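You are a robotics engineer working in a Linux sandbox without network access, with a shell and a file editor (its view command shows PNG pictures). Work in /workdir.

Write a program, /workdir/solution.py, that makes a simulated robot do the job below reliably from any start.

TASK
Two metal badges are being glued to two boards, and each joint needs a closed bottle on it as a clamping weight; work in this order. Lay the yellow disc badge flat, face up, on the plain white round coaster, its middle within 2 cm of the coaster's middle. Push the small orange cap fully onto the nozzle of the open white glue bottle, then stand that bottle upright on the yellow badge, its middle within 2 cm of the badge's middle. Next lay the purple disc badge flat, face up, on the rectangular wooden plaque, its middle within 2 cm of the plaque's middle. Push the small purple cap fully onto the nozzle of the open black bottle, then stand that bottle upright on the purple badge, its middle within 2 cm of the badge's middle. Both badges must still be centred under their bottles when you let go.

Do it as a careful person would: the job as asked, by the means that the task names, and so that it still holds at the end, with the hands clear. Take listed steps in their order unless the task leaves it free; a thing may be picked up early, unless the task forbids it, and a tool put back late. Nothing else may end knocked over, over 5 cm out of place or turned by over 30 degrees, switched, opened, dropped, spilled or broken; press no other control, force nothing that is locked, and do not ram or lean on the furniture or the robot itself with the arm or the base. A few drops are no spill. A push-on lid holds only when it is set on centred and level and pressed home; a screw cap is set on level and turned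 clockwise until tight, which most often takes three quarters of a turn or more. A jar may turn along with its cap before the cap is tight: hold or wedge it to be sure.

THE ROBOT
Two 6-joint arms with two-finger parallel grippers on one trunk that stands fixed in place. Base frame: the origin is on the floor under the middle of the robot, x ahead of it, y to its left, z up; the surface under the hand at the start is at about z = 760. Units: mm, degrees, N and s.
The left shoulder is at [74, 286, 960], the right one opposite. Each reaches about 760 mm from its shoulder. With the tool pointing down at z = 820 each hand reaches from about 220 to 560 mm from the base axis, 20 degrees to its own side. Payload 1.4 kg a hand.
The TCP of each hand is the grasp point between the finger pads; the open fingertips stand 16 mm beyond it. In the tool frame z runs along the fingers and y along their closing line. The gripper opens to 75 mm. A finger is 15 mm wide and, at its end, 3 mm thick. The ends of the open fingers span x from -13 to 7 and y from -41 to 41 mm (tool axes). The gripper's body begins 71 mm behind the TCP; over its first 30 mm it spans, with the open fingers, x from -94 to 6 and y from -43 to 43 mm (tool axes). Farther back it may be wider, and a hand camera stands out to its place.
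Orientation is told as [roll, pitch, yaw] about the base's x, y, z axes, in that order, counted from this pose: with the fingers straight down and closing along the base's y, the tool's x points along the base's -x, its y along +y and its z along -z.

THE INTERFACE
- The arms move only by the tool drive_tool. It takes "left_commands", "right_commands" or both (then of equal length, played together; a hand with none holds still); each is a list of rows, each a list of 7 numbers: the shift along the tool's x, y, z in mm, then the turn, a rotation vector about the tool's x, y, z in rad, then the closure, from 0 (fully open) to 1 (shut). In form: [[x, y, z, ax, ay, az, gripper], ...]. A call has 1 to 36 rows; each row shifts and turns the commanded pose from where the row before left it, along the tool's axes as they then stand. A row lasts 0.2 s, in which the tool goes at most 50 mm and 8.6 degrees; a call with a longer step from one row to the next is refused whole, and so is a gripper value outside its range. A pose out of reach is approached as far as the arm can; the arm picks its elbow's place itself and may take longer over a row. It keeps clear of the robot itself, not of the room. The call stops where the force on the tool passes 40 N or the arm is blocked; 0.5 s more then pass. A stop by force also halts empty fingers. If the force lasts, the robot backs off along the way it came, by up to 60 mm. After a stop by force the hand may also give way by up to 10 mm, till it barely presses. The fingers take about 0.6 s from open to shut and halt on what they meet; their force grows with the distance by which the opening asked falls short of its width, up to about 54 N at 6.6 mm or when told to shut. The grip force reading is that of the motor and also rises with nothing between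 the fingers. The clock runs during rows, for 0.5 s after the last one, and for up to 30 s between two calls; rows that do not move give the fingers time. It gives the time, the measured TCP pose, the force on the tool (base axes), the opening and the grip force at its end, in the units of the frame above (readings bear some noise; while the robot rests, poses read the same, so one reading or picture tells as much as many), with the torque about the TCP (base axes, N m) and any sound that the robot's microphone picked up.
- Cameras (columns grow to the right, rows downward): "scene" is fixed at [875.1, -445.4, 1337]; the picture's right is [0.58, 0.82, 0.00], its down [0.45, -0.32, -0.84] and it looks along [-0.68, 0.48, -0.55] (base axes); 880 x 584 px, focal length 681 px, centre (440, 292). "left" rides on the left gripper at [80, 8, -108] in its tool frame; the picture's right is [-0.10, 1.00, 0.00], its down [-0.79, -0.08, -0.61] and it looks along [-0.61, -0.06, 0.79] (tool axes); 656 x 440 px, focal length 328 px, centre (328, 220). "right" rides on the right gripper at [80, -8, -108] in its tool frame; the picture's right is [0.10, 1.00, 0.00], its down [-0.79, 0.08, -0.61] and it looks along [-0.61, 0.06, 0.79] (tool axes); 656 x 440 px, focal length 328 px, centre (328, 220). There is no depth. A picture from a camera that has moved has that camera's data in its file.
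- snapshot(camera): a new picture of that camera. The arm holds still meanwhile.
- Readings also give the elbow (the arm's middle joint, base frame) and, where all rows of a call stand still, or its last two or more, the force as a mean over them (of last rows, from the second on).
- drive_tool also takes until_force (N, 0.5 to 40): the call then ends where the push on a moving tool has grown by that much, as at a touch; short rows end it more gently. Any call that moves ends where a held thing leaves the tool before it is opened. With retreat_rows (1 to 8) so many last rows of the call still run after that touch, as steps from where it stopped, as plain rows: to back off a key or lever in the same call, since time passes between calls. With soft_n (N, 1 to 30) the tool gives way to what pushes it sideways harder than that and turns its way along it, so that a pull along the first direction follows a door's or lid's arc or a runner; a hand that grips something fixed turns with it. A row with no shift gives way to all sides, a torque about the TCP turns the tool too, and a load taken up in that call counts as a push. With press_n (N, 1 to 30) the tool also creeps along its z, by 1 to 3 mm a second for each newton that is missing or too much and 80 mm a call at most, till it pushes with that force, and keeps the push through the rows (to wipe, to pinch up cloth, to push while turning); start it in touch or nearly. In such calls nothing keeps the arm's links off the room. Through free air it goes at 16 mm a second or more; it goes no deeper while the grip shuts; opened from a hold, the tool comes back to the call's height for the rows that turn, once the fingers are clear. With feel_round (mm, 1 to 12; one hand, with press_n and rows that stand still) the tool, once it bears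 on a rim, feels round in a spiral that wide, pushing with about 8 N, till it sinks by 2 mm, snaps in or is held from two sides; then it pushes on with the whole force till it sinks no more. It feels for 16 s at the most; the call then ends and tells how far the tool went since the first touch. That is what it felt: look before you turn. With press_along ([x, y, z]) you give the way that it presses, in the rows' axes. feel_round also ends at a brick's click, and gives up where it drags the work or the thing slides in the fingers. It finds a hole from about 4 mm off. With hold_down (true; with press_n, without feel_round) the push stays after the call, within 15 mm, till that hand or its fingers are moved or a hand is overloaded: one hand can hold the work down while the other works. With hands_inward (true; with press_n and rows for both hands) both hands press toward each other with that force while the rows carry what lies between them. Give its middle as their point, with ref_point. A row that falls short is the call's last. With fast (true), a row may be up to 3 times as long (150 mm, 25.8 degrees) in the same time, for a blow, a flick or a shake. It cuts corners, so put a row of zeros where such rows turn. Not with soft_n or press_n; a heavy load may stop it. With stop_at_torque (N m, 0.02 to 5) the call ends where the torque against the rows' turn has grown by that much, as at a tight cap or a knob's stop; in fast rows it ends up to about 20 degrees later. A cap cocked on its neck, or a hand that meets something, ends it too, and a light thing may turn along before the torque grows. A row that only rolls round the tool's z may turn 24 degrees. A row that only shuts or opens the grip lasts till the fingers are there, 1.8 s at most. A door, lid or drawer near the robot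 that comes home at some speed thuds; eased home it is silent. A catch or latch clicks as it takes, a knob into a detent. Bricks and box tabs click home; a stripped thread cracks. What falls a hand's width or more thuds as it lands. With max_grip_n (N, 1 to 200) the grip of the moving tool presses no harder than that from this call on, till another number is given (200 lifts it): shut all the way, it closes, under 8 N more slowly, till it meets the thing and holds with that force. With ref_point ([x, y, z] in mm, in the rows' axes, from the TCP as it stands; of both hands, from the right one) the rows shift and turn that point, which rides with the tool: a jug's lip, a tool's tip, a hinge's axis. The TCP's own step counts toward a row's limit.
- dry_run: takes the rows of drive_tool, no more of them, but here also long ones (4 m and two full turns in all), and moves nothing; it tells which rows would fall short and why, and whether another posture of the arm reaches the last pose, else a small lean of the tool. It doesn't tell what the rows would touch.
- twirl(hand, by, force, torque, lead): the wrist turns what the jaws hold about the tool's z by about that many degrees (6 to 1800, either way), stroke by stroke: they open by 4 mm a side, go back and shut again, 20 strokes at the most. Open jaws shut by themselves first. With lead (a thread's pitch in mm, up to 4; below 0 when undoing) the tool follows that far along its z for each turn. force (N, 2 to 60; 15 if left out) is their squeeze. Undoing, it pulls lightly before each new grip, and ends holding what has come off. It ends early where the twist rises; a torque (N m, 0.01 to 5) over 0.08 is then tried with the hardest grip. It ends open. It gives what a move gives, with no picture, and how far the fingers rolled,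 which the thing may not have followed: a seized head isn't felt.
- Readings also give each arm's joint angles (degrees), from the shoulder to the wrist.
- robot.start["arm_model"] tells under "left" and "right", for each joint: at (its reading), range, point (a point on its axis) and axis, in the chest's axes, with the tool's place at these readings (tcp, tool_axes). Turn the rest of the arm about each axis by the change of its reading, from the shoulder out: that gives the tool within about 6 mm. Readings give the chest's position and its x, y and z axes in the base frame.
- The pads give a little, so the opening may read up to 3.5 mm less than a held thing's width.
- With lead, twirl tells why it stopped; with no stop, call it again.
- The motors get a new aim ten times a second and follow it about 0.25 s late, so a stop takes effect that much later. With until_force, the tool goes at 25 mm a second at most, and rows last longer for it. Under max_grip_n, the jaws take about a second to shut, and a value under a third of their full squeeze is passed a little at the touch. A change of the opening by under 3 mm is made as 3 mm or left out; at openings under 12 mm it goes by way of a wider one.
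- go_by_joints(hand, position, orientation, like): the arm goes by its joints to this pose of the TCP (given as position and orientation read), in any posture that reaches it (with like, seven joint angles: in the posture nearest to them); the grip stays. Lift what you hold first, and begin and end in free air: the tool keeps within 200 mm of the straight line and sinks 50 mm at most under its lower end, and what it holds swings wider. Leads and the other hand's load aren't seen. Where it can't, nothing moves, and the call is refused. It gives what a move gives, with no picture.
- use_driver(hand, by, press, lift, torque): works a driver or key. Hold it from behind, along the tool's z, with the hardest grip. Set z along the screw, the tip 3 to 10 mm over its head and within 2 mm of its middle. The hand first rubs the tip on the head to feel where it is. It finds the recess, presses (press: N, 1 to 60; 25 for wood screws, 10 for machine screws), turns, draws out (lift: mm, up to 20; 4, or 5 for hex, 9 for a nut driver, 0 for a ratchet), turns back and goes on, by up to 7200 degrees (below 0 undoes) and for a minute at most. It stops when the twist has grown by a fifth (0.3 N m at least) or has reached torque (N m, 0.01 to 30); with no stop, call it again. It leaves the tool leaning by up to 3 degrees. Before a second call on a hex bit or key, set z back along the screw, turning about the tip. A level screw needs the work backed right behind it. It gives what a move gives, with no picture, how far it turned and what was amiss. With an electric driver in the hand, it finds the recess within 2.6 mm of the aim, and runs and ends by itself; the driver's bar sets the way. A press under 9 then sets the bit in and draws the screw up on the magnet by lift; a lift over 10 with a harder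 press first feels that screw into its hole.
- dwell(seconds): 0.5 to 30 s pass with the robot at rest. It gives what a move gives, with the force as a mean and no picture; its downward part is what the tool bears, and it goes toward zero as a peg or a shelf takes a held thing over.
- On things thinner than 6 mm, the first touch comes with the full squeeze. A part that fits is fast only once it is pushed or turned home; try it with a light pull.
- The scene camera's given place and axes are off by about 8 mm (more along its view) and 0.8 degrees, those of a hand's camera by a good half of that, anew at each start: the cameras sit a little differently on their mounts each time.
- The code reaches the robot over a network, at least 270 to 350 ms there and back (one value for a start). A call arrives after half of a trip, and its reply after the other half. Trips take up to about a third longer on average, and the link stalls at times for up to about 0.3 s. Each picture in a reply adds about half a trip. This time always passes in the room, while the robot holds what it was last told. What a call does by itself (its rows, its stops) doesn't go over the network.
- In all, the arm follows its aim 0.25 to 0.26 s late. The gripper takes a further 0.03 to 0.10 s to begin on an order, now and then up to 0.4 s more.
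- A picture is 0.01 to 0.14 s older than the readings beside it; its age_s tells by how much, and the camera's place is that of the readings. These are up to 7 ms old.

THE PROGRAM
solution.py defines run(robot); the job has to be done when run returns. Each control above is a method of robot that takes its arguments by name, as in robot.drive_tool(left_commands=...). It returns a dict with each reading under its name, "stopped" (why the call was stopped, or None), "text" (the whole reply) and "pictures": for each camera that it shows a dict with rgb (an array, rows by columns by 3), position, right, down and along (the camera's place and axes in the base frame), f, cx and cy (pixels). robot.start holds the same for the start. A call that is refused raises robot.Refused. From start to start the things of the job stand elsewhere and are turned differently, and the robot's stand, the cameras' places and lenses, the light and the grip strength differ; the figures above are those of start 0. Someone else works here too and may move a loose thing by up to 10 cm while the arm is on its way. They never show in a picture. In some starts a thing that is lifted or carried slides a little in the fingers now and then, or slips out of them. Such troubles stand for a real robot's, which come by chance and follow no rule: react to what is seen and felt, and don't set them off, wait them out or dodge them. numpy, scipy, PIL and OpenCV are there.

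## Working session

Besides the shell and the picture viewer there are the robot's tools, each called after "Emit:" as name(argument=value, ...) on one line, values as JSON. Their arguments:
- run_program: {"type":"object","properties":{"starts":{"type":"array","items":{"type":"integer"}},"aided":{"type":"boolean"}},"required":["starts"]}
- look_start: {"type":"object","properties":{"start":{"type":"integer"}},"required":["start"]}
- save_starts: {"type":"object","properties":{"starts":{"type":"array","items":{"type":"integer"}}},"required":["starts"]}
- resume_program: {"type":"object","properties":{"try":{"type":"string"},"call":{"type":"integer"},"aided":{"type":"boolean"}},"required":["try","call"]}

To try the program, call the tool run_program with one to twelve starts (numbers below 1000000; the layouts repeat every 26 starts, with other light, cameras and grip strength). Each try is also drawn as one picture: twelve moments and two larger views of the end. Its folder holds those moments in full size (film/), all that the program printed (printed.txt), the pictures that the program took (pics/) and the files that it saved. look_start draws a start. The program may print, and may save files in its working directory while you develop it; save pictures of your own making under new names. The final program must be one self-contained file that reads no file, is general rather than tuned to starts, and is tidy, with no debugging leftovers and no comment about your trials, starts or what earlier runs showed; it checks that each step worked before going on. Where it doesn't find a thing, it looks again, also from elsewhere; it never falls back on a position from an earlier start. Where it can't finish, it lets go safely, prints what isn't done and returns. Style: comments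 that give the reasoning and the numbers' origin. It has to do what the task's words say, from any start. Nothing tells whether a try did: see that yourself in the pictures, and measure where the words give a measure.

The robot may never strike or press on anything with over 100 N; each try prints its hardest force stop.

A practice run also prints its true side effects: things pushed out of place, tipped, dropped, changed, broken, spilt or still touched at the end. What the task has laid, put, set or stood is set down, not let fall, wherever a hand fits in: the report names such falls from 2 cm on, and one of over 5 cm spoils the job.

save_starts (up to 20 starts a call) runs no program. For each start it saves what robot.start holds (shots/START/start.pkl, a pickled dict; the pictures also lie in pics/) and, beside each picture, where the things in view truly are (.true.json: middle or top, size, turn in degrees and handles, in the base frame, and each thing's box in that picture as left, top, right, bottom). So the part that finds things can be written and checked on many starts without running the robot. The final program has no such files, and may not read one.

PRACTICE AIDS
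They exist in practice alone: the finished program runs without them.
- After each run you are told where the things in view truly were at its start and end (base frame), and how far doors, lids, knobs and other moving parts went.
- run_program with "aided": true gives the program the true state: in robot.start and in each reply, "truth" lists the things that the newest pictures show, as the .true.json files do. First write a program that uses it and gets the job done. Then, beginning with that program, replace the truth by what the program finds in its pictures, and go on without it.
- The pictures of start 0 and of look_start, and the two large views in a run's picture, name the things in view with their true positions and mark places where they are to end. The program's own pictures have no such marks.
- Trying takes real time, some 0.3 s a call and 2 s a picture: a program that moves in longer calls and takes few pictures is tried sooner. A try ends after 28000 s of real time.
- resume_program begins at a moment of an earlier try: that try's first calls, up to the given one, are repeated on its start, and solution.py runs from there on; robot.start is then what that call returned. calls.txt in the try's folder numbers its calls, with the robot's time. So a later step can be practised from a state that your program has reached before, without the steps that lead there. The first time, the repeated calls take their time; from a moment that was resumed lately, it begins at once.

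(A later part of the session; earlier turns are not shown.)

```bash
cd /workdir; cat src/a_geometry.py src/b_vision.py
```

```text
"""Glue two badges to two boards and weigh each down with a closed bottle.

The arm readings are off by millimetres and degrees, far more than a 16 mm cap
on a nozzle allows.  So every picture is matched against the outlines of the
things of the job, and one filter keeps the places of these things together
with the present error of each arm.  All moves are planned in that corrected
frame.  Units are mm, N and radians, except where a name says degrees.
"""
from collections import namedtuple
from functools import partial
from itertools import islice, product
from types import SimpleNamespace

import cv2
import numpy as np
from scipy.spatial.transform import Rotation

HANDS = ("left", "right")
UP = np.array([0.0, 0.0, 1.0])
TABLE_Z = 760.0          # given; the filter takes up what it is off by
FULL_OPENING = 75.0      # given
LYING, UPSIDE_DOWN = np.pi / 2, np.pi      # how far a thing that has fallen is tipped


# ------------------------------------------------------------------ geometry

def turn(vector):
    """The rotation matrix of a rotation vector."""
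    angle = np.linalg.norm(vector)
    if angle < 1e-12:
        return np.eye(3)
    x, y, z = np.asarray(vector) / angle
    k = np.array([[0, -z, y], [z, 0, -x], [-y, x, 0]])
    return np.eye(3) + np.sin(angle) * k + (1 - np.cos(angle)) * k @ k


def turn_of(matrix):
    return Rotation.from_matrix(matrix).as_rotvec()


def nearest_rotation(columns):
    return Rotation.from_matrix(np.array(columns, float).T).as_matrix()


def length(vector):
    return float(np.linalg.norm(vector))


def ramp(value, zero, one):
    return np.clip((value - zero) / (one - zero), 0, 1)


class Pose:
    """A place and its axes; `a * b` is b, given in a, as seen from outside."""

    def __init__(self, p=(0, 0, 0), axes=np.eye(3)):
        self.p, self.axes = np.array(p, float), np.array(axes, float)

    def __mul__(self, other):
        return Pose(self.p + self.axes @ other.p, self.axes @ other.axes)

    def inverse(self):
        return Pose(-self.axes.T @ self.p, self.axes.T)

    def carry(self, points):
        return np.asarray(points) @ self.axes.T + self.p

    def moved(self, shift, spin=(0, 0, 0)):
        """Shifted, and turned about its own origin, along the outer axes."""
        return Pose(self.p + shift, turn(spin) @ self.axes)

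    def towards(self, other, part):
        return self.moved(part * (other.p - self.p), part * turn_of(other.axes @ self.axes.T))


FINGERS_DOWN = np.diag([-1.0, 1.0, -1.0])     # the tool's axes at roll = pitch = yaw = 0


def level(heading):
    return np.array([np.cos(heading), np.sin(heading), 0.0])


def tool_axes(heading, lean):
    """Fingers closing level, leaning forward by `lean` along `heading`."""
    return turn(heading * UP) @ turn([0, -lean, 0]) @ FINGERS_DOWN


def lathe(*rings):
    """The corners of a convex body of revolution, from its (radius, height) rings."""
    angle = np.linspace(0, 2 * np.pi, 48, endpoint=False)
    return np.vstack([np.c_[r * np.cos(angle), r * np.sin(angle), np.full(48, z)] for r, z in rings])


def block(xs, ys, zs):
    return np.array([[x, y, z] for x in xs for y in ys for z in zs], float)


def surface_points(parts):
    """Points spread over convex parts: along the lines between any two of their corners."""
    steps = np.linspace(0, 1, 5)[:, None, None]
    points = []
    for part in parts:
        part = part[::4] if len(part) > 40 else part
        first, second = np.triu_indices(len(part), 1)
        points.append((part[first] * (1 - steps) + part[second] * steps).reshape(-1, 3))
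    return 2 * np.unique(np.round(np.vstack(points) / 2), axis=0)


# ------------------------------------------------- the things and the gripper

# Shapes as convex parts, measured from pictures, standing on z = 0.  Of the flat
# things only the top face has a clear edge; a badge's overhangs its 38 mm body.
# A bottle is a body with a shoulder, a collar and a tapering nozzle.
COLLAR_Z, NOZZLE_Z = 122.0, 144.0
CAP = lathe((7.7, 0.3), (7.7, 27))
BOTTLE = [lathe((24.1, 0), (24.1, 99.5), (10.9, 114.3)), lathe((10.9, 114.3), (10.9, COLLAR_Z))]
NOZZLE = lathe((5.5, COLLAR_Z), (5.5, 129.5), (1.9, NOZZLE_Z))
SHAPES = {
    "badge": [lathe((21.5, 4.2), (8, 5.8))],
    "coaster": [lathe((45.2, 4))],
    "plaque": [block((-64.4, 64.4), (-44.6, 44.6), (12.7,))],
    "cap": [CAP],
    "bottle": BOTTLE + [NOZZLE],
}
# (radius, height) of the rims that show as edges inside the outline, from close by
RIMS = {"badge": (), "cap": ((7.7, 0.3), (7.7, 27)), "bottle": ((24.1, 100), (10.9, 114.5), (10.9, COLLAR_Z))}
# (radius, height) of the body that can be gripped or bumped into
SIZES = {"badge": (19.0, 6.0), "coaster": (45.0, 4.0), "plaque": (79.0, 14.0),
         "cap": (8.0, 27.0), "bottle": (24.0, 149.0)}
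# name: kind, colour class
THINGS = {
    "white bottle": ("bottle", "pale"), "black bottle": ("bottle", "dark"),
    "orange cap": ("cap", "orange"), "purple cap": ("cap", "purple"),
    "yellow badge": ("badge", "yellow"), "purple badge": ("badge", "purple"),
    "coaster": ("coaster", "white"), "plaque": ("plaque", "beige"),
}

# A finger's outline as its camera sees it: (x, distance outward from the pad,
# z) in tool axes, down the outer edge to the tip and back up the far edge.
FINGER_OUTLINE = np.array([
    [6.5, 19.7, -41], [6.5, 13.0, -25], [6.5, 7.0, -10.5], [6.5, 4.9, 3], [6.5, 2.7, 15],
    [6.5, 0, 15], [-4.5, 0, 15], [-11.9, 0, 7], [-18.5, 0, -1], [-32.8, 0, -23]])
FINGERTIP = np.array([6.5, 0, 15.5])     # the corner that is lowest when the tool leans forward


def gripper_parts(opening):
    """The gripper as convex parts in tool axes: two per finger, their slide, then its body."""
    tip = block((-5, 7), (0, 3), (16,))
    knee = block((-26, 7), (0, 7), (-10,))
    root = block((-60, 7), (0, 27), (-57, -71))
    parts = [(np.vstack(part) + [0, opening / 2, 0]) * [1, side, 1]
             for side in (-1, 1) for part in ((tip, knee), (knee, root))]
    return parts + [block((-60, 7), (-62, 62), (-71, -63)), block((-94, 7), (-62, 62), (-101, -71))]


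# What follows behind the gripper, with some room to spare: the camera on its stalk and the wrist.
CAMERA_AND_WRIST = [block((62, 104), (-28, 28), (-132, -88)), block((0, 70), (-15, 15), (-140, -105)),
                    block((-88, 0), (-45, 45), (-285, -101))]


class Thing:
    def __init__(self, name, slot):
        self.name, self.slot = name, slot       # slot: where the filter keeps x, y and heading
        self.kind, self.colour = THINGS[name]
        self.radius, self.height = SIZES[self.kind]
        self.known = False                      # has a place in the filter
        self.last_seen = self.stray = None      # when it is lost: round where to search, and how far
        self.taken_from = None                  # where a hand has last taken it
        self.ruled_out = []                     # places where a close look did not find it
        self.touched = False                    # a hand has been at it, so it may have fallen over
        self.tip = 0.0                          # or LYING, or UPSIDE_DOWN
        self.floor = TABLE_Z                    # the height of what it rests on
        self.holder = None                      # the arm that holds it
        self.gripped = self.in_hand = None      # then: its pose in tool axes, after the last slide and as last seen
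        self.slide = 0.0                        # and how far it has slid in this grip
        self.cap = None                         # of a bottle: the cap that is on it
        self.bottle = None                      # of a cap: the bottle it is on

    def parts(self):
        return BOTTLE + [CAP + COLLAR_Z * UP] if self.cap else SHAPES[self.kind]

    def outline(self, view, pose):
        points, normals = view.outline([pose.carry(part) for part in self.parts()])
        # A bottle's foot is left out: the label's edge just above it is easily taken for it.
        keep = pose.inverse().carry(points)[:, 2] > (12 if self.kind == "bottle" else -1)
        return points[keep], normals[keep]

    def close_outline(self, view, pose):
        """The outline together with the near side of each rim."""
        lines = [self.outline(view, pose)]
        for radius, height in RIMS[self.kind]:
            points, normals = view.outline([pose.carry(lathe((radius, height)))])
            outward, sight = points - pose.carry(height * UP), view.pose.p - points
            near = (outward * sight).sum(1) > 0.1 * radius * np.linalg.norm(sight, axis=1)
            lines.append((points[near], normals[near]))
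        return tuple(np.vstack(arrays) for arrays in zip(*lines))

    def loose(self):
        return self.holder is None and self.bottle is None

    def top(self):
        return self.floor + (2 * self.radius if self.tip == LYING else self.height)

    def resting(self, x, y, heading, tip, floor):
        """Its pose on a floor with its middle over (x, y) and its top tipped towards the heading."""
        axes = turn(heading * UP) @ turn([0, tip, 0])
        rise = self.radius * abs(np.sin(tip)) + self.height / 2 * abs(np.cos(tip))
        return Pose([x, y, floor + rise] - axes[:, 2] * self.height / 2, axes)

    def middle(self, pose):
        return pose.carry(UP * self.height / 2)


# ---------------------------------------------------------------- kinematics

class Linkage:
    """One arm's six moving joints, from the model that the robot hands over."""

    def __init__(self, start, hand):
        model = start["arm_model"][hand]
        self.used = [i for i, (low, high) in enumerate(model["range"]) if high > low]
        chest = Pose(start["chest position"], nearest_rotation(start["chest axes"]))
        self.rest = np.radians(model["at"])[self.used]
        self.limits = np.radians(model["range"])[self.used]
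        self.points = chest.carry(model["point"])[self.used]
        self.axes = np.array(model["axis"])[self.used] @ chest.axes.T
        self.tool = chest * Pose(model["tcp"], nearest_rotation(model["tool_axes"]))

    def forward(self, angles):
        """The tool's pose, and each joint's point and axis."""
        frame, points, axes = Pose(), [], []
        for point, axis, change in zip(self.points, self.axes, angles - self.rest):
            points.append(frame.carry(point))
            axes.append(frame.axes @ axis)
            spin = turn(axis * change)
            frame = frame * Pose(point - spin @ point, spin)
        return frame * self.tool, np.array(points), np.array(axes)

    def slope(self, angles):
        """How the TCP shifts and turns per radian of each joint."""
        tool, points, axes = self.forward(angles)
        return np.vstack([np.cross(axes, tool.p - points).T, axes.T])

    def solve(self, goal, angles=None):
        """Joint angles for a tool pose (damped least squares), or None."""
        angles = self.rest if angles is None else angles
        lever = 200.0      # weighs a radian like the shift it makes over the hand's length
        for _ in range(30):
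            tool, points, axes = self.forward(angles)
            miss = np.r_[goal.p - tool.p, lever * turn_of(goal.axes @ tool.axes.T)]
            if length(miss) < 0.05:
                return angles
            slope = np.vstack([np.cross(axes, tool.p - points).T, lever * axes.T])
            step = np.linalg.solve(slope.T @ slope + min(100, 10 * length(miss)) * np.eye(6), slope.T @ miss)
            angles = np.clip(angles + step * min(1, 0.35 / np.abs(step).max()), *self.limits.T)
        return None

    def slack(self, angles):
        """How far the tightest joint is from its limit; the elbow's limit is the stretched arm."""
        return float(np.minimum(angles - self.limits[:, 0], self.limits[:, 1] - angles).min())

    def heading_to(self, point):
        return float(np.arctan2(*(point - self.points[0])[1::-1]))


class Setback(Exception):
    """A step did not work; the job is taken up again from what the cameras then show."""
# ------------------------------------------------------------------ pictures

# From red, green and blue to brightness, red over green and green over blue.
TONES = np.float32([[0, 1, 0], [1, -1, 1], [0, 0, -1]])


def sample(image, pixels):
    """The image's values at pixel positions of any array shape."""
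    grid = pixels.reshape(-1, 2).astype(np.float32)
    count = len(grid)
    grid = np.pad(grid, ((0, -count % 1024), (0, 0))).reshape(-1, 1024, 2)   # remap takes short rows only
    values = cv2.remap(image, grid, None, cv2.INTER_LINEAR, borderMode=cv2.BORDER_REPLICATE)
    return values.reshape(-1, *image.shape[2:])[:count].reshape(*pixels.shape[:-1], *image.shape[2:])


def within(polygon, pixels):
    sides = np.roll(polygon, -1, 0) - polygon
    outward = np.c_[sides[:, 1], -sides[:, 0]]
    return (pixels @ outward.T < (polygon * outward).sum(1)).all(1)


class View:
    """One picture, with the pose that its camera is believed to have had."""

    def __init__(self, picture, pose):
        self.pose, self.focal = pose, picture["f"]
        self.centre = np.array([picture["cx"], picture["cy"]]) - 0.5
        self.smooth = cv2.GaussianBlur(picture["rgb"].astype(np.float32), (0, 0), 0.7)
        self.size = np.array(self.smooth.shape[1::-1])
        self.classes = {}

    def sort_colours(self):
        """Grade each pixel from 0 to 1 for each colour class.

        The wood of the table serves as the white balance.  Each ramp lies about
        midway between the measured tones of a thing and of what it could be
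        mistaken for."""
        image = self.tones = np.log(self.smooth + 6) @ TONES      # exposure and colour cast only add constants here
        tones = image[::4, ::4].reshape(-1, 3)
        wood = np.array([0, 0.32, 0.58])
        for spread in (0.25, 0.15):
            near = np.hypot(2 * (tones[:, 1] - wood[1]), tones[:, 2] - wood[2]) < spread
            wood = np.median(tones[near] if near.any() else tones, axis=0)
        light, red, yellow = np.moveaxis(image - np.float32(wood), 2, 0)
        grey = -red - yellow          # 0 for wood, 0.4 for plaque and labels, 0.75 for white
        plain = ramp(yellow, -0.8, -0.65) * ramp(red, -0.5, -0.36) * ramp(red, 0.02, -0.04)
        pale = plain * ramp(grey, 0.13, 0.28) * ramp(light, -0.95, -0.65)
        self.classes = {
            "yellow": (ramp(yellow - 2 * red, 0.25, 0.5) * ramp(red, 0.12, 0.03) * ramp(red, -0.36, -0.26)
                       * ramp(light, -0.8, -0.5)),
            "orange": ramp(red, 0.18, 0.32) * ramp(yellow, -0.35, -0.15),
            "purple": ramp(yellow, -0.55, -0.75) * ramp(red, -0.24, -0.12) * ramp(red, 0.4, 0.28),
            "white": plain * ramp(grey, 0.45, 0.6) * ramp(light, -0.5, -0.2),
            "beige": pale * ramp(grey, 0.68, 0.56),
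            "pale": pale,
            "dark": ramp(light, -0.35, -0.7) * ramp(red, 0.25, 0.12),
        }
        self.classes["label"] = np.maximum(pale, self.classes["dark"])
        self.classes["wood"] = ramp(np.hypot(1.5 * red, yellow), 0.42, 0.28) * ramp(light, -1.0, -0.7)

    def project(self, points):
        """Pixels and depths of points."""
        local = (points - self.pose.p) @ self.pose.axes
        depth = local[..., 2]
        return self.focal * local[..., :2] / np.maximum(depth, 5)[..., None] + self.centre, depth

    def gradient(self, points, normals):
        """How many pixels each point's image moves along its normal per mm of shift."""
        local = (points - self.pose.p) @ self.pose.axes
        along = -(normals * local[:, :2]).sum(1) / local[:, 2]
        return (self.focal / local[:, 2:] * np.c_[normals, along]) @ self.pose.axes.T

    def cover(self, parts, margin):
        """The depth from which these convex parts hide what lies behind, per pixel."""
        cover = np.full(self.size[::-1], np.inf, np.float32)
        for part in sorted(parts, key=lambda part: -self.project(part)[1].min()):
            pixels, depth = self.project(part)
            if depth.max() > 5:
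                hull = cv2.convexHull(np.clip(pixels, -2e4, 2e4).astype(np.int32))
                cv2.fillConvexPoly(cover, hull, float(depth.min()))
                cv2.polylines(cover, [hull], True, float(depth.min()), 2 * margin + 1)
        return cover

    def grazing(self):
        """A cover for the lines of sight that fall by less than 18 degrees."""
        across, down, along = self.pose.axes[2]
        x, y = ((np.arange(size) - centre) / self.focal for size, centre in zip(self.size, self.centre))
        fall = -(across * x + down * y[:, None] + along) / np.sqrt(1 + x ** 2 + y[:, None] ** 2)
        return np.where(fall < np.sin(np.radians(18)), 0, np.inf).astype(np.float32)

    def visible(self, points, cover):
        pixels, depth = self.project(points)
        inside = ((pixels > 3) & (pixels < self.size - 4)).all(-1) & (depth > 15)
        column, row = np.moveaxis(np.clip(pixels, 0, self.size - 1).astype(int), -1, 0)
        return pixels, inside & (depth < cover[row, column])

    def outline(self, parts):
        """Points 2.5 px apart on the outline of convex parts, and its outward normals."""
        hulls = []
        for part in parts:
            pixels, depth = self.project(part)
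            if depth.min() < 15:
                return np.zeros((0, 3)), np.zeros((0, 2))
            corners = cv2.convexHull(pixels.astype(np.float32), returnPoints=False)[:, 0]
            hulls.append((part[corners], pixels[corners]))
        points, normals = [], []
        for corners, pixels in hulls:
            sides = np.roll(pixels, -1, 0) - pixels
            lengths = np.linalg.norm(sides, axis=1) + 1e-9
            starts = np.r_[0, np.cumsum(lengths)]
            way = np.arange(0, starts[-1], max(2.5, starts[-1] / 300))
            side = np.searchsorted(starts, way, side="right") - 1
            part = ((way - starts[side]) / lengths[side])[:, None]
            point = corners[side] * (1 - part) + np.roll(corners, -1, 0)[side] * part
            normal = np.c_[sides[side, 1], -sides[side, 0]] / lengths[side, None]
            outer = np.ones(len(way), bool)
            for _, other in hulls:
                if other is not pixels:
                    outer &= ~within(other, self.project(point)[0] + normal)
            points.append(point[outer])
            normals.append(normal[outer])
        return np.vstack(points), np.vstack(normals)

    def edges(self, pixels, normals, reach, dark_inside=False):
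        """The offset along each normal of the best edge within reach, and its strength."""
        steps = np.arange(-reach - 1.5, reach + 1.6, 0.5)
        line = pixels[:, None] + normals[:, None] * steps[:, None]
        if dark_inside:
            profile = sample(self.smooth, line).mean(2)
            jump = (profile[:, 4:] - profile[:, :-4]) / 60
        else:
            beside = normals[:, None, ::-1] * [-1, 1]
            profile = sum(sample(self.smooth, line + k * beside) for k in (-1, 0, 1)) / 3
            # Contrast is taken relative to the line's mean; the 60 keeps dark channels' noise down.
            profile = profile / (profile.mean(1, keepdims=True) + 60) @ TONES * [1.3, 1.6, 1.4]
            jump = np.linalg.norm(profile[:, 4:] - profile[:, :-4], axis=2)
        steps = steps[2:-2]
        best = np.clip((jump * np.exp(-0.5 * (steps / reach) ** 2)).argmax(1), 1, len(steps) - 2)
        before, peak, after = (jump[np.arange(len(best)), best + k] for k in (-1, 0, 1))
        fraction = np.clip(0.5 * (before - after) / np.minimum(before - 2 * peak + after, -1e-6), -1, 1)
        return steps[best] + 0.5 * fraction, peak


EDGE_NOISE = 1.0     # px; edges are found to 0.3 px, but neighbours err alike


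def fit_outline(view, outline, guess, spread, cover, reach, dark_inside=False):
    """Move a body from its guessed pose until `outline(view, pose)` lies on edges of the picture.

    `spread` is how far it may shift (3 values) and turn (3).  The result tells
    which share of the outline is in sight and which share of that has an edge."""
    change = np.zeros(6)
    for reach in (reach, reach, 0.7 * reach, max(0.5 * reach, 2.0), 2.0, 2.0):
        pose = guess.moved(change[:3], change[3:])
        points, normals = outline(view, pose)
        pixels, seen = view.visible(points, cover)
        if seen.sum() < 8:
            return None
        points, normals, pixels = points[seen], normals[seen], pixels[seen]
        offsets, strength = view.edges(pixels, normals, reach, dark_inside)
        gradient = view.gradient(points, normals)
        slope = np.c_[gradient, np.cross(points - pose.p, gradient)]
        step = np.zeros(6)
        for _ in range(4):
            misses = offsets - slope @ step
            weights = ramp(strength, 0.03, 0.25) / (1 + (4 * misses / reach) ** 2) / EDGE_NOISE ** 2
            stiffness = slope.T @ (slope * weights[:, None]) + np.diag(spread ** -2.0)
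            step = np.linalg.solve(stiffness, slope.T @ (weights * offsets) - change / spread ** 2)
        change += step
    misses = offsets - slope @ step
    return SimpleNamespace(
        pose=guess.moved(change[:3], change[3:]), change=change, stiffness=stiffness, seen=seen.mean(),
        support=np.mean((np.abs(misses) < 1.0) & (strength > 0.08)), count=int(seen.sum()),
        points=pose.inverse().carry(points), normals=normals, weights=weights,
        targets=pixels + normals * offsets[:, None])


def probes(thing, pose, camera):
    """Points that should show the thing's colours, and points around it that should not.

    Gives (colour class, points, whether inside).  Those of a cylinder lie in the
    plane through its axis that faces the camera."""
    around = np.linspace(0, 2 * np.pi, 12, endpoint=False)
    circle = np.c_[np.cos(around), np.sin(around), 0 * around]
    if thing.kind == "plaque":
        frame = np.vstack([block((-1, -0.4, 0.4, 1), (-1, 1), (0,)), block((-1, 1), (-0.4, 0.4), (0,))])
        groups = [(thing.colour, np.vstack([frame * [55, 35, 0], frame[::2] * [30, 20, 0]]) + 14 * UP, True),
                  (thing.colour, frame * [78, 58, 0] + 7 * UP, False)]
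    elif thing.kind in ("badge", "coaster"):
        radius = SHAPES[thing.kind][0][0, 0]
        groups = [(thing.colour, np.vstack([0.8 * circle, 0.45 * circle[::2]]) * radius + 4 * UP, True),
                  (thing.colour, circle * (1.1 * radius + 6) + 3 * UP, False)]
    else:
        sight = pose.inverse().carry(camera) * [1, 1, 0]
        side = np.cross(UP, sight / max(length(sight), 1e-6))

        def sheet(offsets, heights):
            return np.array([side * offset + UP * height for offset in offsets for height in heights])

        if thing.kind == "cap":
            groups = [(thing.colour, sheet((-4.5, 0, 4.5), (3, 10, 17, 24)), True),
                      (thing.colour, np.vstack([sheet((-13, 13), (3, 10, 17, 24)), sheet((0,), (-22, 48))]), False)]
        else:
            # Both bottles wear a pale label; their own colour shows at shoulder and collar.
            groups = [("label", sheet((-17, 0, 17), (8, 30, 50, 70)), True),
                      ("pale", sheet((-18, 18), (28, 42, 56)), True),
                      (thing.colour, np.vstack([sheet((-16, 0, 16), (92, 100)), sheet((0,), (110, 118))]), True),
                      ("label", np.vstack([sheet((-31, 31), (8, 30, 50, 70, 92)), sheet((-22, 22), (140,))]), False)]
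    return [(colour, pose.carry(points), inside) for colour, points, inside in groups]


def colour_scores(view, groups, shifts, cover):
    """How well the probes match when shifted by each of `shifts`: up to 1, and 0 if out of sight."""
    inner, outer = np.ones(len(shifts)), np.zeros(len(shifts))
    for colour, points, inside in groups:
        pixels, seen = view.visible(shifts[:, None] + points, cover)
        # Hidden probes count for nothing; at least half of a group has to speak.
        mean = (sample(view.classes[colour], pixels) * seen).sum(1) / np.maximum(seen.sum(1), len(points) / 2)
        if inside:
            inner = np.minimum(inner, mean)
        else:
            outer = mean
    return inner * (1 - 0.8 * outer)




def wrong_way_round(view, pose):
    """Whether a cap shows its mouth where this pose has its closed top, or the other way round."""
    sight = pose.inverse().carry(view.pose.p)
    top_shows = sight[2] > CAP[:, 2].mean()
    end = CAP[:, 2].max() * top_shows
    pixels, seen = view.visible(pose.carry(lathe(*[(radius, end) for radius in (1.5, 3, 4.5, 6.8)])), view.robot)
    if not seen.all() or abs(sight[2] - end) < 0.4 * length(sight):
        return False
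    light = np.log(sample(view.smooth, pixels).mean(1) + 6).reshape(4, -1)
    # Measured against the rim, a closed top is darker by under 0.15 and a mouth by over 0.6.
    return top_shows == (np.median(light[3]) - np.percentile(light[:3], 25) > 0.38)
```

```bash
cd /workdir; cat src/c_world.py src/d_arm.py
```

```text
# ---------------------------------------------------- what is known to be where

# The part of the table that either hand can get at: x from, x to, y from, y to.
WORK_AREA = (170.0, 720.0, -560.0, 600.0)
MOVED_AT_MOST = 130.0    # someone may move a thing by 10 cm
CLEAR_OUTLINE = 0.85     # the share of an outline that has edges, in most true matches and in no false one
ANYWHERE = 700.0         # a search this wide covers the work area

# Offsets of the joints explain an arm's error up to a rest of this size (mm, rad),
# which is another one once the joints have turned by about POSTURE_SCALE.
POSTURE_REST = np.array([2.5] * 3 + [0.009] * 3)
POSTURE_SCALE = np.radians(50)


class World:
    """A Kalman filter over the cameras' pose errors and each thing's x, y and heading.

    A camera's error is a shift and a turn; for a hand, six joint offsets follow,
    from which its error in another posture is foreseen."""

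    def __init__(self):
        self.slots = {"left": 0, "right": 12, "scene": 24}
        self.things = {name: Thing(name, 30 + 3 * i) for i, name in enumerate(THINGS)}
        self.state = np.zeros(30 + 3 * len(THINGS))
        # The scene camera is said to be off by 8 mm and 0.8 degrees.
        self.variance = np.diag(np.r_[np.zeros(24), [7.0] * 3, [0.01] * 3, [100.0, 100.0, 1.0] * len(THINGS)] ** 2)

    def add_arm(self, hand, slope):
        """A hand is said to be off by "some millimetres and mostly 2 to 6 degrees"."""
        span = slice(self.slots[hand], self.slots[hand] + 12)
        causes = np.vstack([np.eye(6), np.linalg.inv(slope)]) * ([6.0] * 3 + [0.045] * 3)
        self.variance[span, span] = causes @ causes.T
        self.doubt(span.start, POSTURE_REST)

    def foresee(self, hand, before, after, travel, arrived=False):
        """A hand's error after its joints have turned by `travel`, given the arm's two slopes."""
        slot, keep = self.slots[hand], np.exp(-travel / POSTURE_SCALE)
        step = np.eye(len(self.state))
        step[slot:slot + 6, slot:slot + 12] = np.c_[keep * np.eye(6), after - keep * before]
        state = step @ self.state
        if arrived:
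            self.state, self.variance = state, step @ self.variance @ step.T
            self.doubt(slot, POSTURE_REST * np.sqrt(1 - keep ** 2))
        return state[slot:slot + 6]

    def error(self, camera):
        return self.state[self.slots[camera]:][:6]

    def offsets(self, hand):
        return self.state[self.slots[hand] + 6:][:6]

    def corrected(self, camera, read):
        return read.moved(self.error(camera)[:3], self.error(camera)[3:])

    def doubt(self, slot, spread):
        index = np.arange(slot, slot + len(spread))
        self.variance[index, index] += np.square(spread)

    def spread(self, slot, count):
        return np.sqrt(np.diag(self.variance)[slot:slot + count])

    def place(self, thing):
        return self.state[thing.slot:thing.slot + 2].copy()

    def heading(self, thing):
        return self.state[thing.slot + 2]

    def pose(self, thing):
        return thing.resting(*self.state[thing.slot:thing.slot + 3], thing.tip, thing.floor)

    def standing(self):
        return [thing for thing in self.things.values() if thing.known and thing.loose()]

    def obstacles(self):
        """What a hand must keep clear of; a bottle that is lost from sight may still be where it was."""
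        return [thing for thing in self.things.values()
                if thing.loose() and (thing.known or thing.kind == "bottle" and thing.last_seen is not None)]

    def put(self, thing, place, heading=0.0, tip=0.0, spread=40.0):
        """Give a thing a new place, of which the filter is to know nothing else."""
        span = slice(thing.slot, thing.slot + 3)
        self.state[span] = *place, heading
        self.variance[span, :] = self.variance[:, span] = 0
        self.doubt(thing.slot, [spread, spread, 0.5])
        thing.known, thing.tip = True, tip
        thing.floor = self.floor_at(place, thing)

    def lose(self, thing, place, stray=MOVED_AT_MOST):
        thing.known, thing.last_seen, thing.stray = False, np.array(place), stray
        self.state[thing.slot:thing.slot + 2] = place

    def reverse(self, thing):
        """Swap a thing's two ends."""
        if thing.tip == LYING:
            self.state[thing.slot + 2] += np.pi
        else:
            thing.tip = UPSIDE_DOWN - thing.tip

    def distance(self, thing, points):
        """The level distance of points from a thing's footprint; below 0 inside."""
        x, y, heading = self.state[thing.slot:thing.slot + 3]
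        local = (np.asarray(points)[..., :2] - [x, y]) @ turn(heading * UP)[:2, :2]
        if thing.kind == "plaque" or thing.tip == LYING:
            beyond = np.abs(local) - ([thing.height / 2, thing.radius] if thing.tip else [65, 45])
            return np.linalg.norm(np.maximum(beyond, 0), axis=-1) + np.minimum(beyond.max(-1), 0)
        return np.linalg.norm(local, axis=-1) - thing.radius

    def floor_at(self, place, thing):
        """The height at which a thing would rest there: boards carry all, badges carry bottles."""
        carriers = {"coaster": (), "plaque": (), "badge": ("coaster", "plaque")}.get(
            thing.kind, ("coaster", "plaque", "badge"))
        return max([TABLE_Z] + [other.top() for other in self.standing()
                                if other.kind in carriers and self.distance(other, place) < 0])

    def absorb(self, view, matches):
        """Update the filter from matched outlines, dropping from `matches` those that it doesn't believe."""
        slot, moved = self.slots[view.camera], []

        def solve(variance):
            prior, state = np.linalg.inv(variance), self.state.copy()
            for _ in range(4):
                carrier = view.read.moved(state[slot:slot + 3], state[slot + 3:slot + 6])
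                view.pose = carrier * view.mount
                stiffness, pull = prior.copy(), prior @ (self.state - state)
                cost = (self.state - state) @ pull
                for thing, match in matches.items():
                    x, y, heading = state[thing.slot:thing.slot + 3]
                    points = thing.resting(x, y, heading, thing.tip, thing.floor).carry(match.points)
                    misses = ((match.targets - view.project(points)[0]) * match.normals).sum(1)
                    gradient = view.gradient(points, match.normals)
                    slope = np.zeros((len(points), len(state)))
                    slope[:, slot:slot + 6] = -np.c_[gradient, np.cross(points - carrier.p, gradient)]
                    slope[:, thing.slot:thing.slot + 2] = gradient[:, :2]
                    if thing.kind == "plaque" or thing.tip == LYING:
                        slope[:, thing.slot + 2] = np.cross(points - [x, y, 0], gradient)[:, 2]
                    stiffness += slope.T @ (slope * match.weights[:, None])
                    pull += slope.T @ (match.weights * misses)
                    cost += match.weights @ misses ** 2
                state += np.linalg.solve(stiffness, pull)
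            return cost, state, stiffness

        def freed(thing):
            variance = self.variance.copy()
            variance[thing.slot + np.arange(3), thing.slot + np.arange(3)] += np.square([60, 60, 0.5])
            return variance

        for thing in matches:
            self.doubt(thing.slot, [0.4, 0.4, 0.003])      # what the shapes are off by; keeps the filter humble
        cost, state, stiffness = solve(self.variance)
        # A thing has been moved if letting it go explains the picture far better (5 sigma).
        # But an outline that is seen only in part has more likely caught on a false edge.
        while cost > 25 and len(moved) < len(matches):
            costs = {thing: solve(freed(thing))[0] for thing in matches if thing not in moved}
            thing = min(costs, key=costs.get)
            if cost - costs[thing] < 25:
                break
            if matches[thing].seen * matches[thing].support > 0.65:
                moved.append(thing)
                self.variance = freed(thing)
            else:
                del matches[thing]
            cost, state, stiffness = solve(self.variance)
        variance = np.linalg.inv(stiffness)
        self.state, self.variance = state, (variance + variance.T) / 2
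        view.pose = self.corrected(view.camera, view.read) * view.mount

    def find(self, view, thing, cover, middle, radius, tip, at_hand):
        """Search the table round `middle` by colour, then prove the best places by their outline.

        A thing that is `at_hand` is taken to be turned and raised as it was."""
        step = max(3.0, min(thing.radius / 3, 8.0))
        offsets = np.arange(-radius, radius + step, step)
        grid = np.stack(np.meshgrid(offsets, offsets), -1).reshape(-1, 2)
        grid = grid[np.hypot(*grid.T) <= radius + step] + middle
        grid = grid[((grid > WORK_AREA[::2]) & (grid < WORK_AREA[1::2])).all(1)]
        headings, floor = [self.heading(thing)], thing.floor
        if not at_hand:
            floor = TABLE_Z
            for place in thing.ruled_out:
                grid = grid[np.hypot(*(grid - place).T) > 12]
            if thing.kind == "plaque" or tip:
                headings = np.arange(0, 2 * np.pi if tip and thing.kind == "bottle" else np.pi, np.pi / 12)
        groups = [probes(thing, thing.resting(*middle, heading, tip, floor), view.pose.p) for heading in headings]
        # A few probes sort out most places cheaply.
        colour, points, _ = groups[0][0]
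        shifts = np.c_[grid - middle, np.zeros(len(grid))]
        keep = colour_scores(view, [(colour, points[::4], True)], shifts, cover) > 0.1 if len(grid) else []
        if not np.any(keep):
            return None
        grid, shifts = grid[keep], shifts[keep]
        scores = np.array([colour_scores(view, group, shifts, cover) for group in groups])
        best = None
        for _ in range(4):
            turned, spot = np.unravel_index(scores.argmax(), scores.shape)
            if scores[turned, spot] < (0.9 * best.colour if best and best.support > CLEAR_OUTLINE else 0.25):
                break
            # The middle of the plateau round the peak is steadier than the peak.
            near = np.hypot(*(grid - grid[spot]).T) < 1.5 * thing.radius
            place = grid[near & (scores[turned] > 0.9 * scores[turned, spot])].mean(0)
            scores[np.ix_(np.cos(np.subtract(headings, headings[turned])) > 0.5, near)] = 0
            match = self.prove(view, thing, cover, place, headings[turned], tip, 1.2 * step)
            if match and (best is None or match.merit > best.merit):
                best = match
        return best

    def prove(self, view, thing, cover, place, heading, tip, miss):
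        """Fit the thing's outline at a place that is good to `miss` mm; None if it isn't there."""
        guess = thing.resting(*place, heading, tip, self.floor_at(place, thing))
        away, camera_spread = length(guess.p - view.pose.p), self.spread(self.slots[view.camera], 6)
        tilt = camera_spread[3:5].max() + 0.005
        spread = np.array([15, 15, 1 + camera_spread[2] + away * tilt, tilt, tilt, 0.2])
        match = fit_outline(view, thing.outline, guess, spread, cover, np.clip(miss * view.focal / away, 3, 12))
        if match is None:
            return None
        match.colour = colour_scores(view, probes(thing, match.pose, view.pose.p), np.zeros((1, 3)), cover)[0]
        match.merit = match.colour * match.support ** 2 * np.sqrt(match.seen)
        match.tip, match.heading = tip, heading + match.change[5]
        match.place = (thing.middle(match.pose) if tip else match.pose.p)[:2]
        plausible = (np.abs(match.change / spread) < 3.5).all() and match.seen > 0.4 and match.support > 0.6
        # Shadows and sheen spoil colours, so a clear outline needs less of them.
        return match if plausible and match.colour > (0.2 if match.support > CLEAR_OUTLINE else 0.35) else None


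# ------------------------------------------------------------------ the arms

# Each joint is a spring with dry friction.  Both were measured, from the shoulder out: how
# far a joint trails its command at the end of a slow move, and its stiffness in N mm per rad.
# The second joint bears the arm, so its friction grows with the hand's distance from the shoulder.
FRICTION = np.radians([0.22, 0.0, 0.35, 0.22, 0.25, 0.25])
FRICTION_PER_MM = np.radians([0, 0.0017, 0, 0, 0, 0])
STIFFNESS = np.array([80e3, 80e3, 80e3, 10e3, 10e3, 10e3])
BOTTLE_WEIGHT = 1.5                         # N, from how far it bends the wrist; the rest weigh nothing to speak of
BRISK, STEADY, SLOW = 45.0, 24.0, 5.0       # mm a row; 50 are allowed
HELD_UP = 7.5                               # in free air a descent ends within 5 mm of its aim
TURN_ARM = 320.0                            # a radian counts as this many mm: a brisk row turns under 8.6 degrees


def stated_pose(picture):
    return Pose(picture["position"], nearest_rotation([picture["right"], picture["down"], picture["along"]]))


def way_between(start, end):
    return max(length(end.p - start.p), TURN_ARM * length(turn_of(end.axes @ start.axes.T)))


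class Arm:
    """One arm: moves in the corrected frame, grips, and knows where its camera sits."""

    def __init__(self, robot, world, hand):
        self.robot, self.world, self.hand = robot, world, hand
        self.linkage = Linkage(robot.start, hand)
        self.angles = self.linkage.rest
        self.slope = self.linkage.slope(self.angles)
        world.add_arm(hand, self.slope)
        self.heard = ""                     # all sounds since this was last emptied
        self.note(robot.start)
        self.command = self.read            # where the rows have left the commanded pose
        self.sag = np.zeros(6)              # the joints' mean lag, learnt slowly on the way
        self.aim_off = np.zeros(3)          # makes up for what the last descents have missed by
        self.closure = 1 - min(self.opening / FULL_OPENING, 1)
        self.held = None
        self.stated_mount = self.mount = self.read.inverse() * stated_pose(robot.start["pictures"][hand])
        self.mount_found = False

    def note(self, reply):
        def reading(name):
            return reply[f"{self.hand}_{name}"]

        axes = Rotation.from_euler("xyz", reading("orientation"), degrees=True).as_matrix() @ FINGERS_DOWN
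        self.arrive(Pose(reading("position"), axes), np.radians(reading("joint angles"))[self.linkage.used])
        self.opening = reading("gripper_width")
        self.force = np.array(reply.get(f"{self.hand}_mean force", reading("wrist_force")))
        self.heard += str(reply.get("heard") or "")

    def arrive(self, read, rough_angles):
        angles = self.linkage.solve(read, rough_angles)     # finer than the angles' own readings
        angles = rough_angles if angles is None else angles
        slope = self.linkage.slope(angles)
        self.world.foresee(self.hand, self.slope, slope, length(angles - self.angles), arrived=True)
        self.read, self.angles, self.slope = read, angles, slope

    @property
    def tool(self):
        return self.world.corrected(self.hand, self.read)

    def parts(self):
        """The whole arm and what it holds, as convex parts."""
        tool, ball = self.tool, 42 * block((-1, 1), (-1, 1), (-1, 1))
        _, joints, _ = self.linkage.forward(self.angles)
        links = [np.vstack([joints[i] + ball, joints[i + 1] + ball]) for i in range(3)]
        return links + [tool.carry(part) for part in self.hand_parts()]

    def hand_parts(self):
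        return gripper_parts(self.opening) + CAMERA_AND_WRIST + self.load_parts()

    def load_parts(self):
        return [self.held.in_hand.carry(part) for part in self.held.parts()] if self.held else []

    def find_mount(self, picture):
        """Find where the camera really sits, from the outline of the open fingers."""
        view = View(picture, self.stated_mount)
        steps = np.linspace(0.1, 0.9, 5)[:, None, None]
        points, ways = [], []
        for side in (-1, 1):
            corners = ((FINGER_OUTLINE + [0, self.opening / 2, 0]) * [1, side, 1])[::side]
            points.append((corners[:-1] * (1 - steps) + corners[1:] * steps).reshape(-1, 3))
            ways.append(np.tile(np.diff(corners, axis=0), (len(steps), 1)))
        points = np.vstack(points)
        along = view.project(points + 0.01 * np.vstack(ways))[0] - view.project(points)[0]
        normals = along[:, ::-1] * [-1, 1] / np.linalg.norm(along, axis=1)[:, None]
        # The mount is off by 3 to 4.5 mm on each axis (one sigma): search to 4 sigma, dark inside.
        shifts = block(np.arange(-16, 17, 2), np.arange(-16, 17, 2), np.arange(-16, 17, 4))
        pixels = view.project((shifts @ view.pose.axes.T)[:, None] + points)[0]
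        grey = cv2.GaussianBlur(view.smooth.mean(2), (0, 0), 1.3)
        score = np.clip(sample(grey, pixels + 3 * normals) - sample(grey, pixels - 3 * normals), -30, 50).mean(1)
        fit = fit_outline(view, lambda _, pose: (pose.carry(points), normals),
                          Pose(view.pose.axes @ shifts[score.argmax()]), np.array([3.0] * 3 + [0.005] * 3),
                          view.cover([], 0), 5.0, dark_inside=True)
        if fit and fit.support > 0.75:
            self.mount, self.mount_found = fit.pose.inverse() * self.stated_mount, True

    def joints_for(self, goal, angles):
        """The joint readings at which the tool will truly be at `goal`, or None."""
        error = self.world.error(self.hand)
        for _ in range(2):
            angles = self.linkage.solve(goal.moved(-error[:3], -error[3:]), angles)
            if angles is None:
                return None
            error = self.world.foresee(self.hand, self.slope, self.linkage.slope(angles), length(angles - self.angles))
        return angles

    def elbow_at(self, goal):
        """The elbow's bend at a pose, or None if that is out of comfortable reach."""
        angles = self.joints_for(goal, self.linkage.rest)
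        # Near a limit there is no room left for leading the joints; a stretched arm follows poorly.
        if angles is None or self.linkage.slack(angles) < np.radians(4) or angles[2] < np.radians(22):
            return None
        return angles[2]

    def drawn_in(self, pose):
        """A pose, drawn towards the shoulder as far as it takes to reach it; None if that doesn't help."""
        poses = (pose.moved(-pull * level(self.linkage.heading_to(pose.p))) for pull in range(0, 200, 20))
        return next((pose for pose in poses if self.elbow_at(pose)), None)

    def at_ease(self, point):
        """The pose at a point that is farthest from the wrist's limits."""
        return Pose(point, tool_axes(self.linkage.heading_to(point), np.radians(25)))

    def can_follow(self, poses):
        angles = self.angles
        for pose in poses:
            before, angles = angles, self.joints_for(pose, angles)
            # Poses some 30 mm apart need only small turns, unless the arm would have to flip over.
            if angles is None or pose is not poses[0] and np.abs(angles - before).max() > np.radians(30):
                return False
        return True

    def reach(self, goal, angles):
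        angles = self.joints_for(goal, angles)
        if angles is None:
            raise Setback(f"the {self.hand} hand cannot reach where it should go")
        return angles

    def wind_up(self, angles, point, lift):
        """By how much the joints must be led to pull a point (tool axes) up with this force."""
        true_angles = angles + self.world.offsets(self.hand)
        lever = self.linkage.forward(true_angles)[0].axes @ point
        return lift * self.linkage.slope(true_angles).T @ np.r_[UP, np.cross(lever, UP)] / STIFFNESS

    def send(self, rows, **options):
        """Play rows, keeping track of the commanded pose and of what the fingers hold."""
        for first in range(0, len(rows), 36):
            batch, before = rows[first:first + 36], self.tool.p
            try:
                reply = self.robot.drive_tool(**{f"{self.hand}_commands": batch}, **options)
            except self.robot.Refused as why:
                raise Setback(f"the {self.hand} arm refused a move: {why}") from why
            self.note(reply)
            for row in batch:
                self.command = self.command * Pose(row[:3], turn(row[3:6]))
            halted = reply["stopped"] or "commanded pose is now" in reply["text"]
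            if halted:
                self.command = self.read
            # The pads give by 3.5 mm at most; fingers that have closed further have lost their hold.
            if self.held and self.opening < 2 * self.held.radius - 6:
                thing = self.unload()
                way = (self.tool.p - before)[:2]      # it fell somewhere on this way
                self.world.lose(thing, before[:2] + way / 2, length(way) / 2 + MOVED_AT_MOST)
                raise Setback(f"the {thing.name} has slipped out of the fingers")
            if halted:
                raise Setback(f"the {self.hand} arm stopped: {reply['stopped'] or 'a move fell short'}")

    def unload(self):
        thing, self.held = self.held, None
        thing.holder, thing.ruled_out = None, []
        return thing

    def drive(self, legs):
        """Take the commanded pose through (joint angles, mm a row, rows of rest) in straight lines."""
        rows, pose = [], self.command
        for angles, pace, rest in legs:
            start, end = pose, self.linkage.forward(angles)[0]
            count = int(way_between(start, end) / pace) + 1
            for k in range(1, count + 1):
                before, pose = pose, start.towards(end, k / count)
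                step = before.inverse() * pose
                rows.append([*map(float, step.p), *map(float, turn_of(step.axes)), self.closure])
            rows += [[0.0] * 6 + [self.closure]] * rest
        self.send(rows)

    def move(self, *goals, pace=STEADY, touching=False):
        """Go through true poses, the last 10 mm slowly, leading each joint by its friction and load."""
        # The arm follows 0.25 s late; a row of rest at each corner keeps it from cutting them.
        legs = [(goal, pace, 1) for goal in goals[:-1]]
        start, end = goals[-2] if legs else self.tool, goals[-1]
        way = way_between(start, end)
        descent = start.p[2] - end.p[2] > 0.3 * way
        if descent:
            end = end.moved(self.aim_off)
        if way > 20:
            legs.append((start.towards(end, 1 - 10 / way), pace, 0))
        angles, commands = self.angles, []
        for goal, pace, rest in legs + [(end, min(pace, SLOW), 0)]:
            before, angles = angles, self.reach(goal, angles)
            friction = FRICTION + FRICTION_PER_MM * length((goal.p - self.linkage.points[0])[:2])
            sense = np.clip((angles - before) / 0.002, -1, 1)     # 0.002 rad is under 1 mm at the tool
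            command = angles + self.sag + friction * sense
            if self.held and self.held.kind == "bottle":
                command += self.wind_up(angles, self.held.in_hand.carry(50 * UP), BOTTLE_WEIGHT)
            commands.append((command, pace, rest))
        self.drive(commands)
        # Where a joint sticks is partly chance, so only a part of each miss is learnt.
        miss = self.tool.p - goals[-1].p
        if descent and not touching and miss[2] > HELD_UP:
            self.aim_off[:] = 0
            raise Setback(f"something holds the {self.hand} hand up")
        if descent and not touching and way < 100:
            self.aim_off = np.clip(self.aim_off - 0.6 * miss, -8, 8)
        elif not descent:
            self.sag += 0.15 * (angles - self.angles)

    def settle(self, goal, tolerance):
        """Until the TCP is this near its goal, come down on it anew: like descents miss alike."""
        for _ in range(4):
            if length(goal.p - self.tool.p) < tolerance:
                return
            self.move(goal.moved(8 * UP), goal)

    def press(self, angles, point, force):
        """In this posture, bear straight down on a point (tool axes) with about this force.

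        The wrist is so soft that merely commanding a lower pose would push along the
        line through the wrist.  So each joint is wound up by its share of the load."""
        self.drive([(angles + self.sag - self.wind_up(angles, point, force), SLOW, 2)])

    def relax(self):
        """Take the tension out of the joints, so that the hand stays put when the fingers move."""
        self.drive([(self.angles + self.sag, SLOW, 0)])

    def open(self, opening):
        self.closure = float(1 - opening / FULL_OPENING)
        if abs(opening - self.opening) > 2:
            self.send([[0.0] * 6 + [self.closure]])

    def shut(self, force):
        self.closure = 1.0
        self.send([[0.0] * 6 + [self.closure]] * 3, max_grip_n=force)
```

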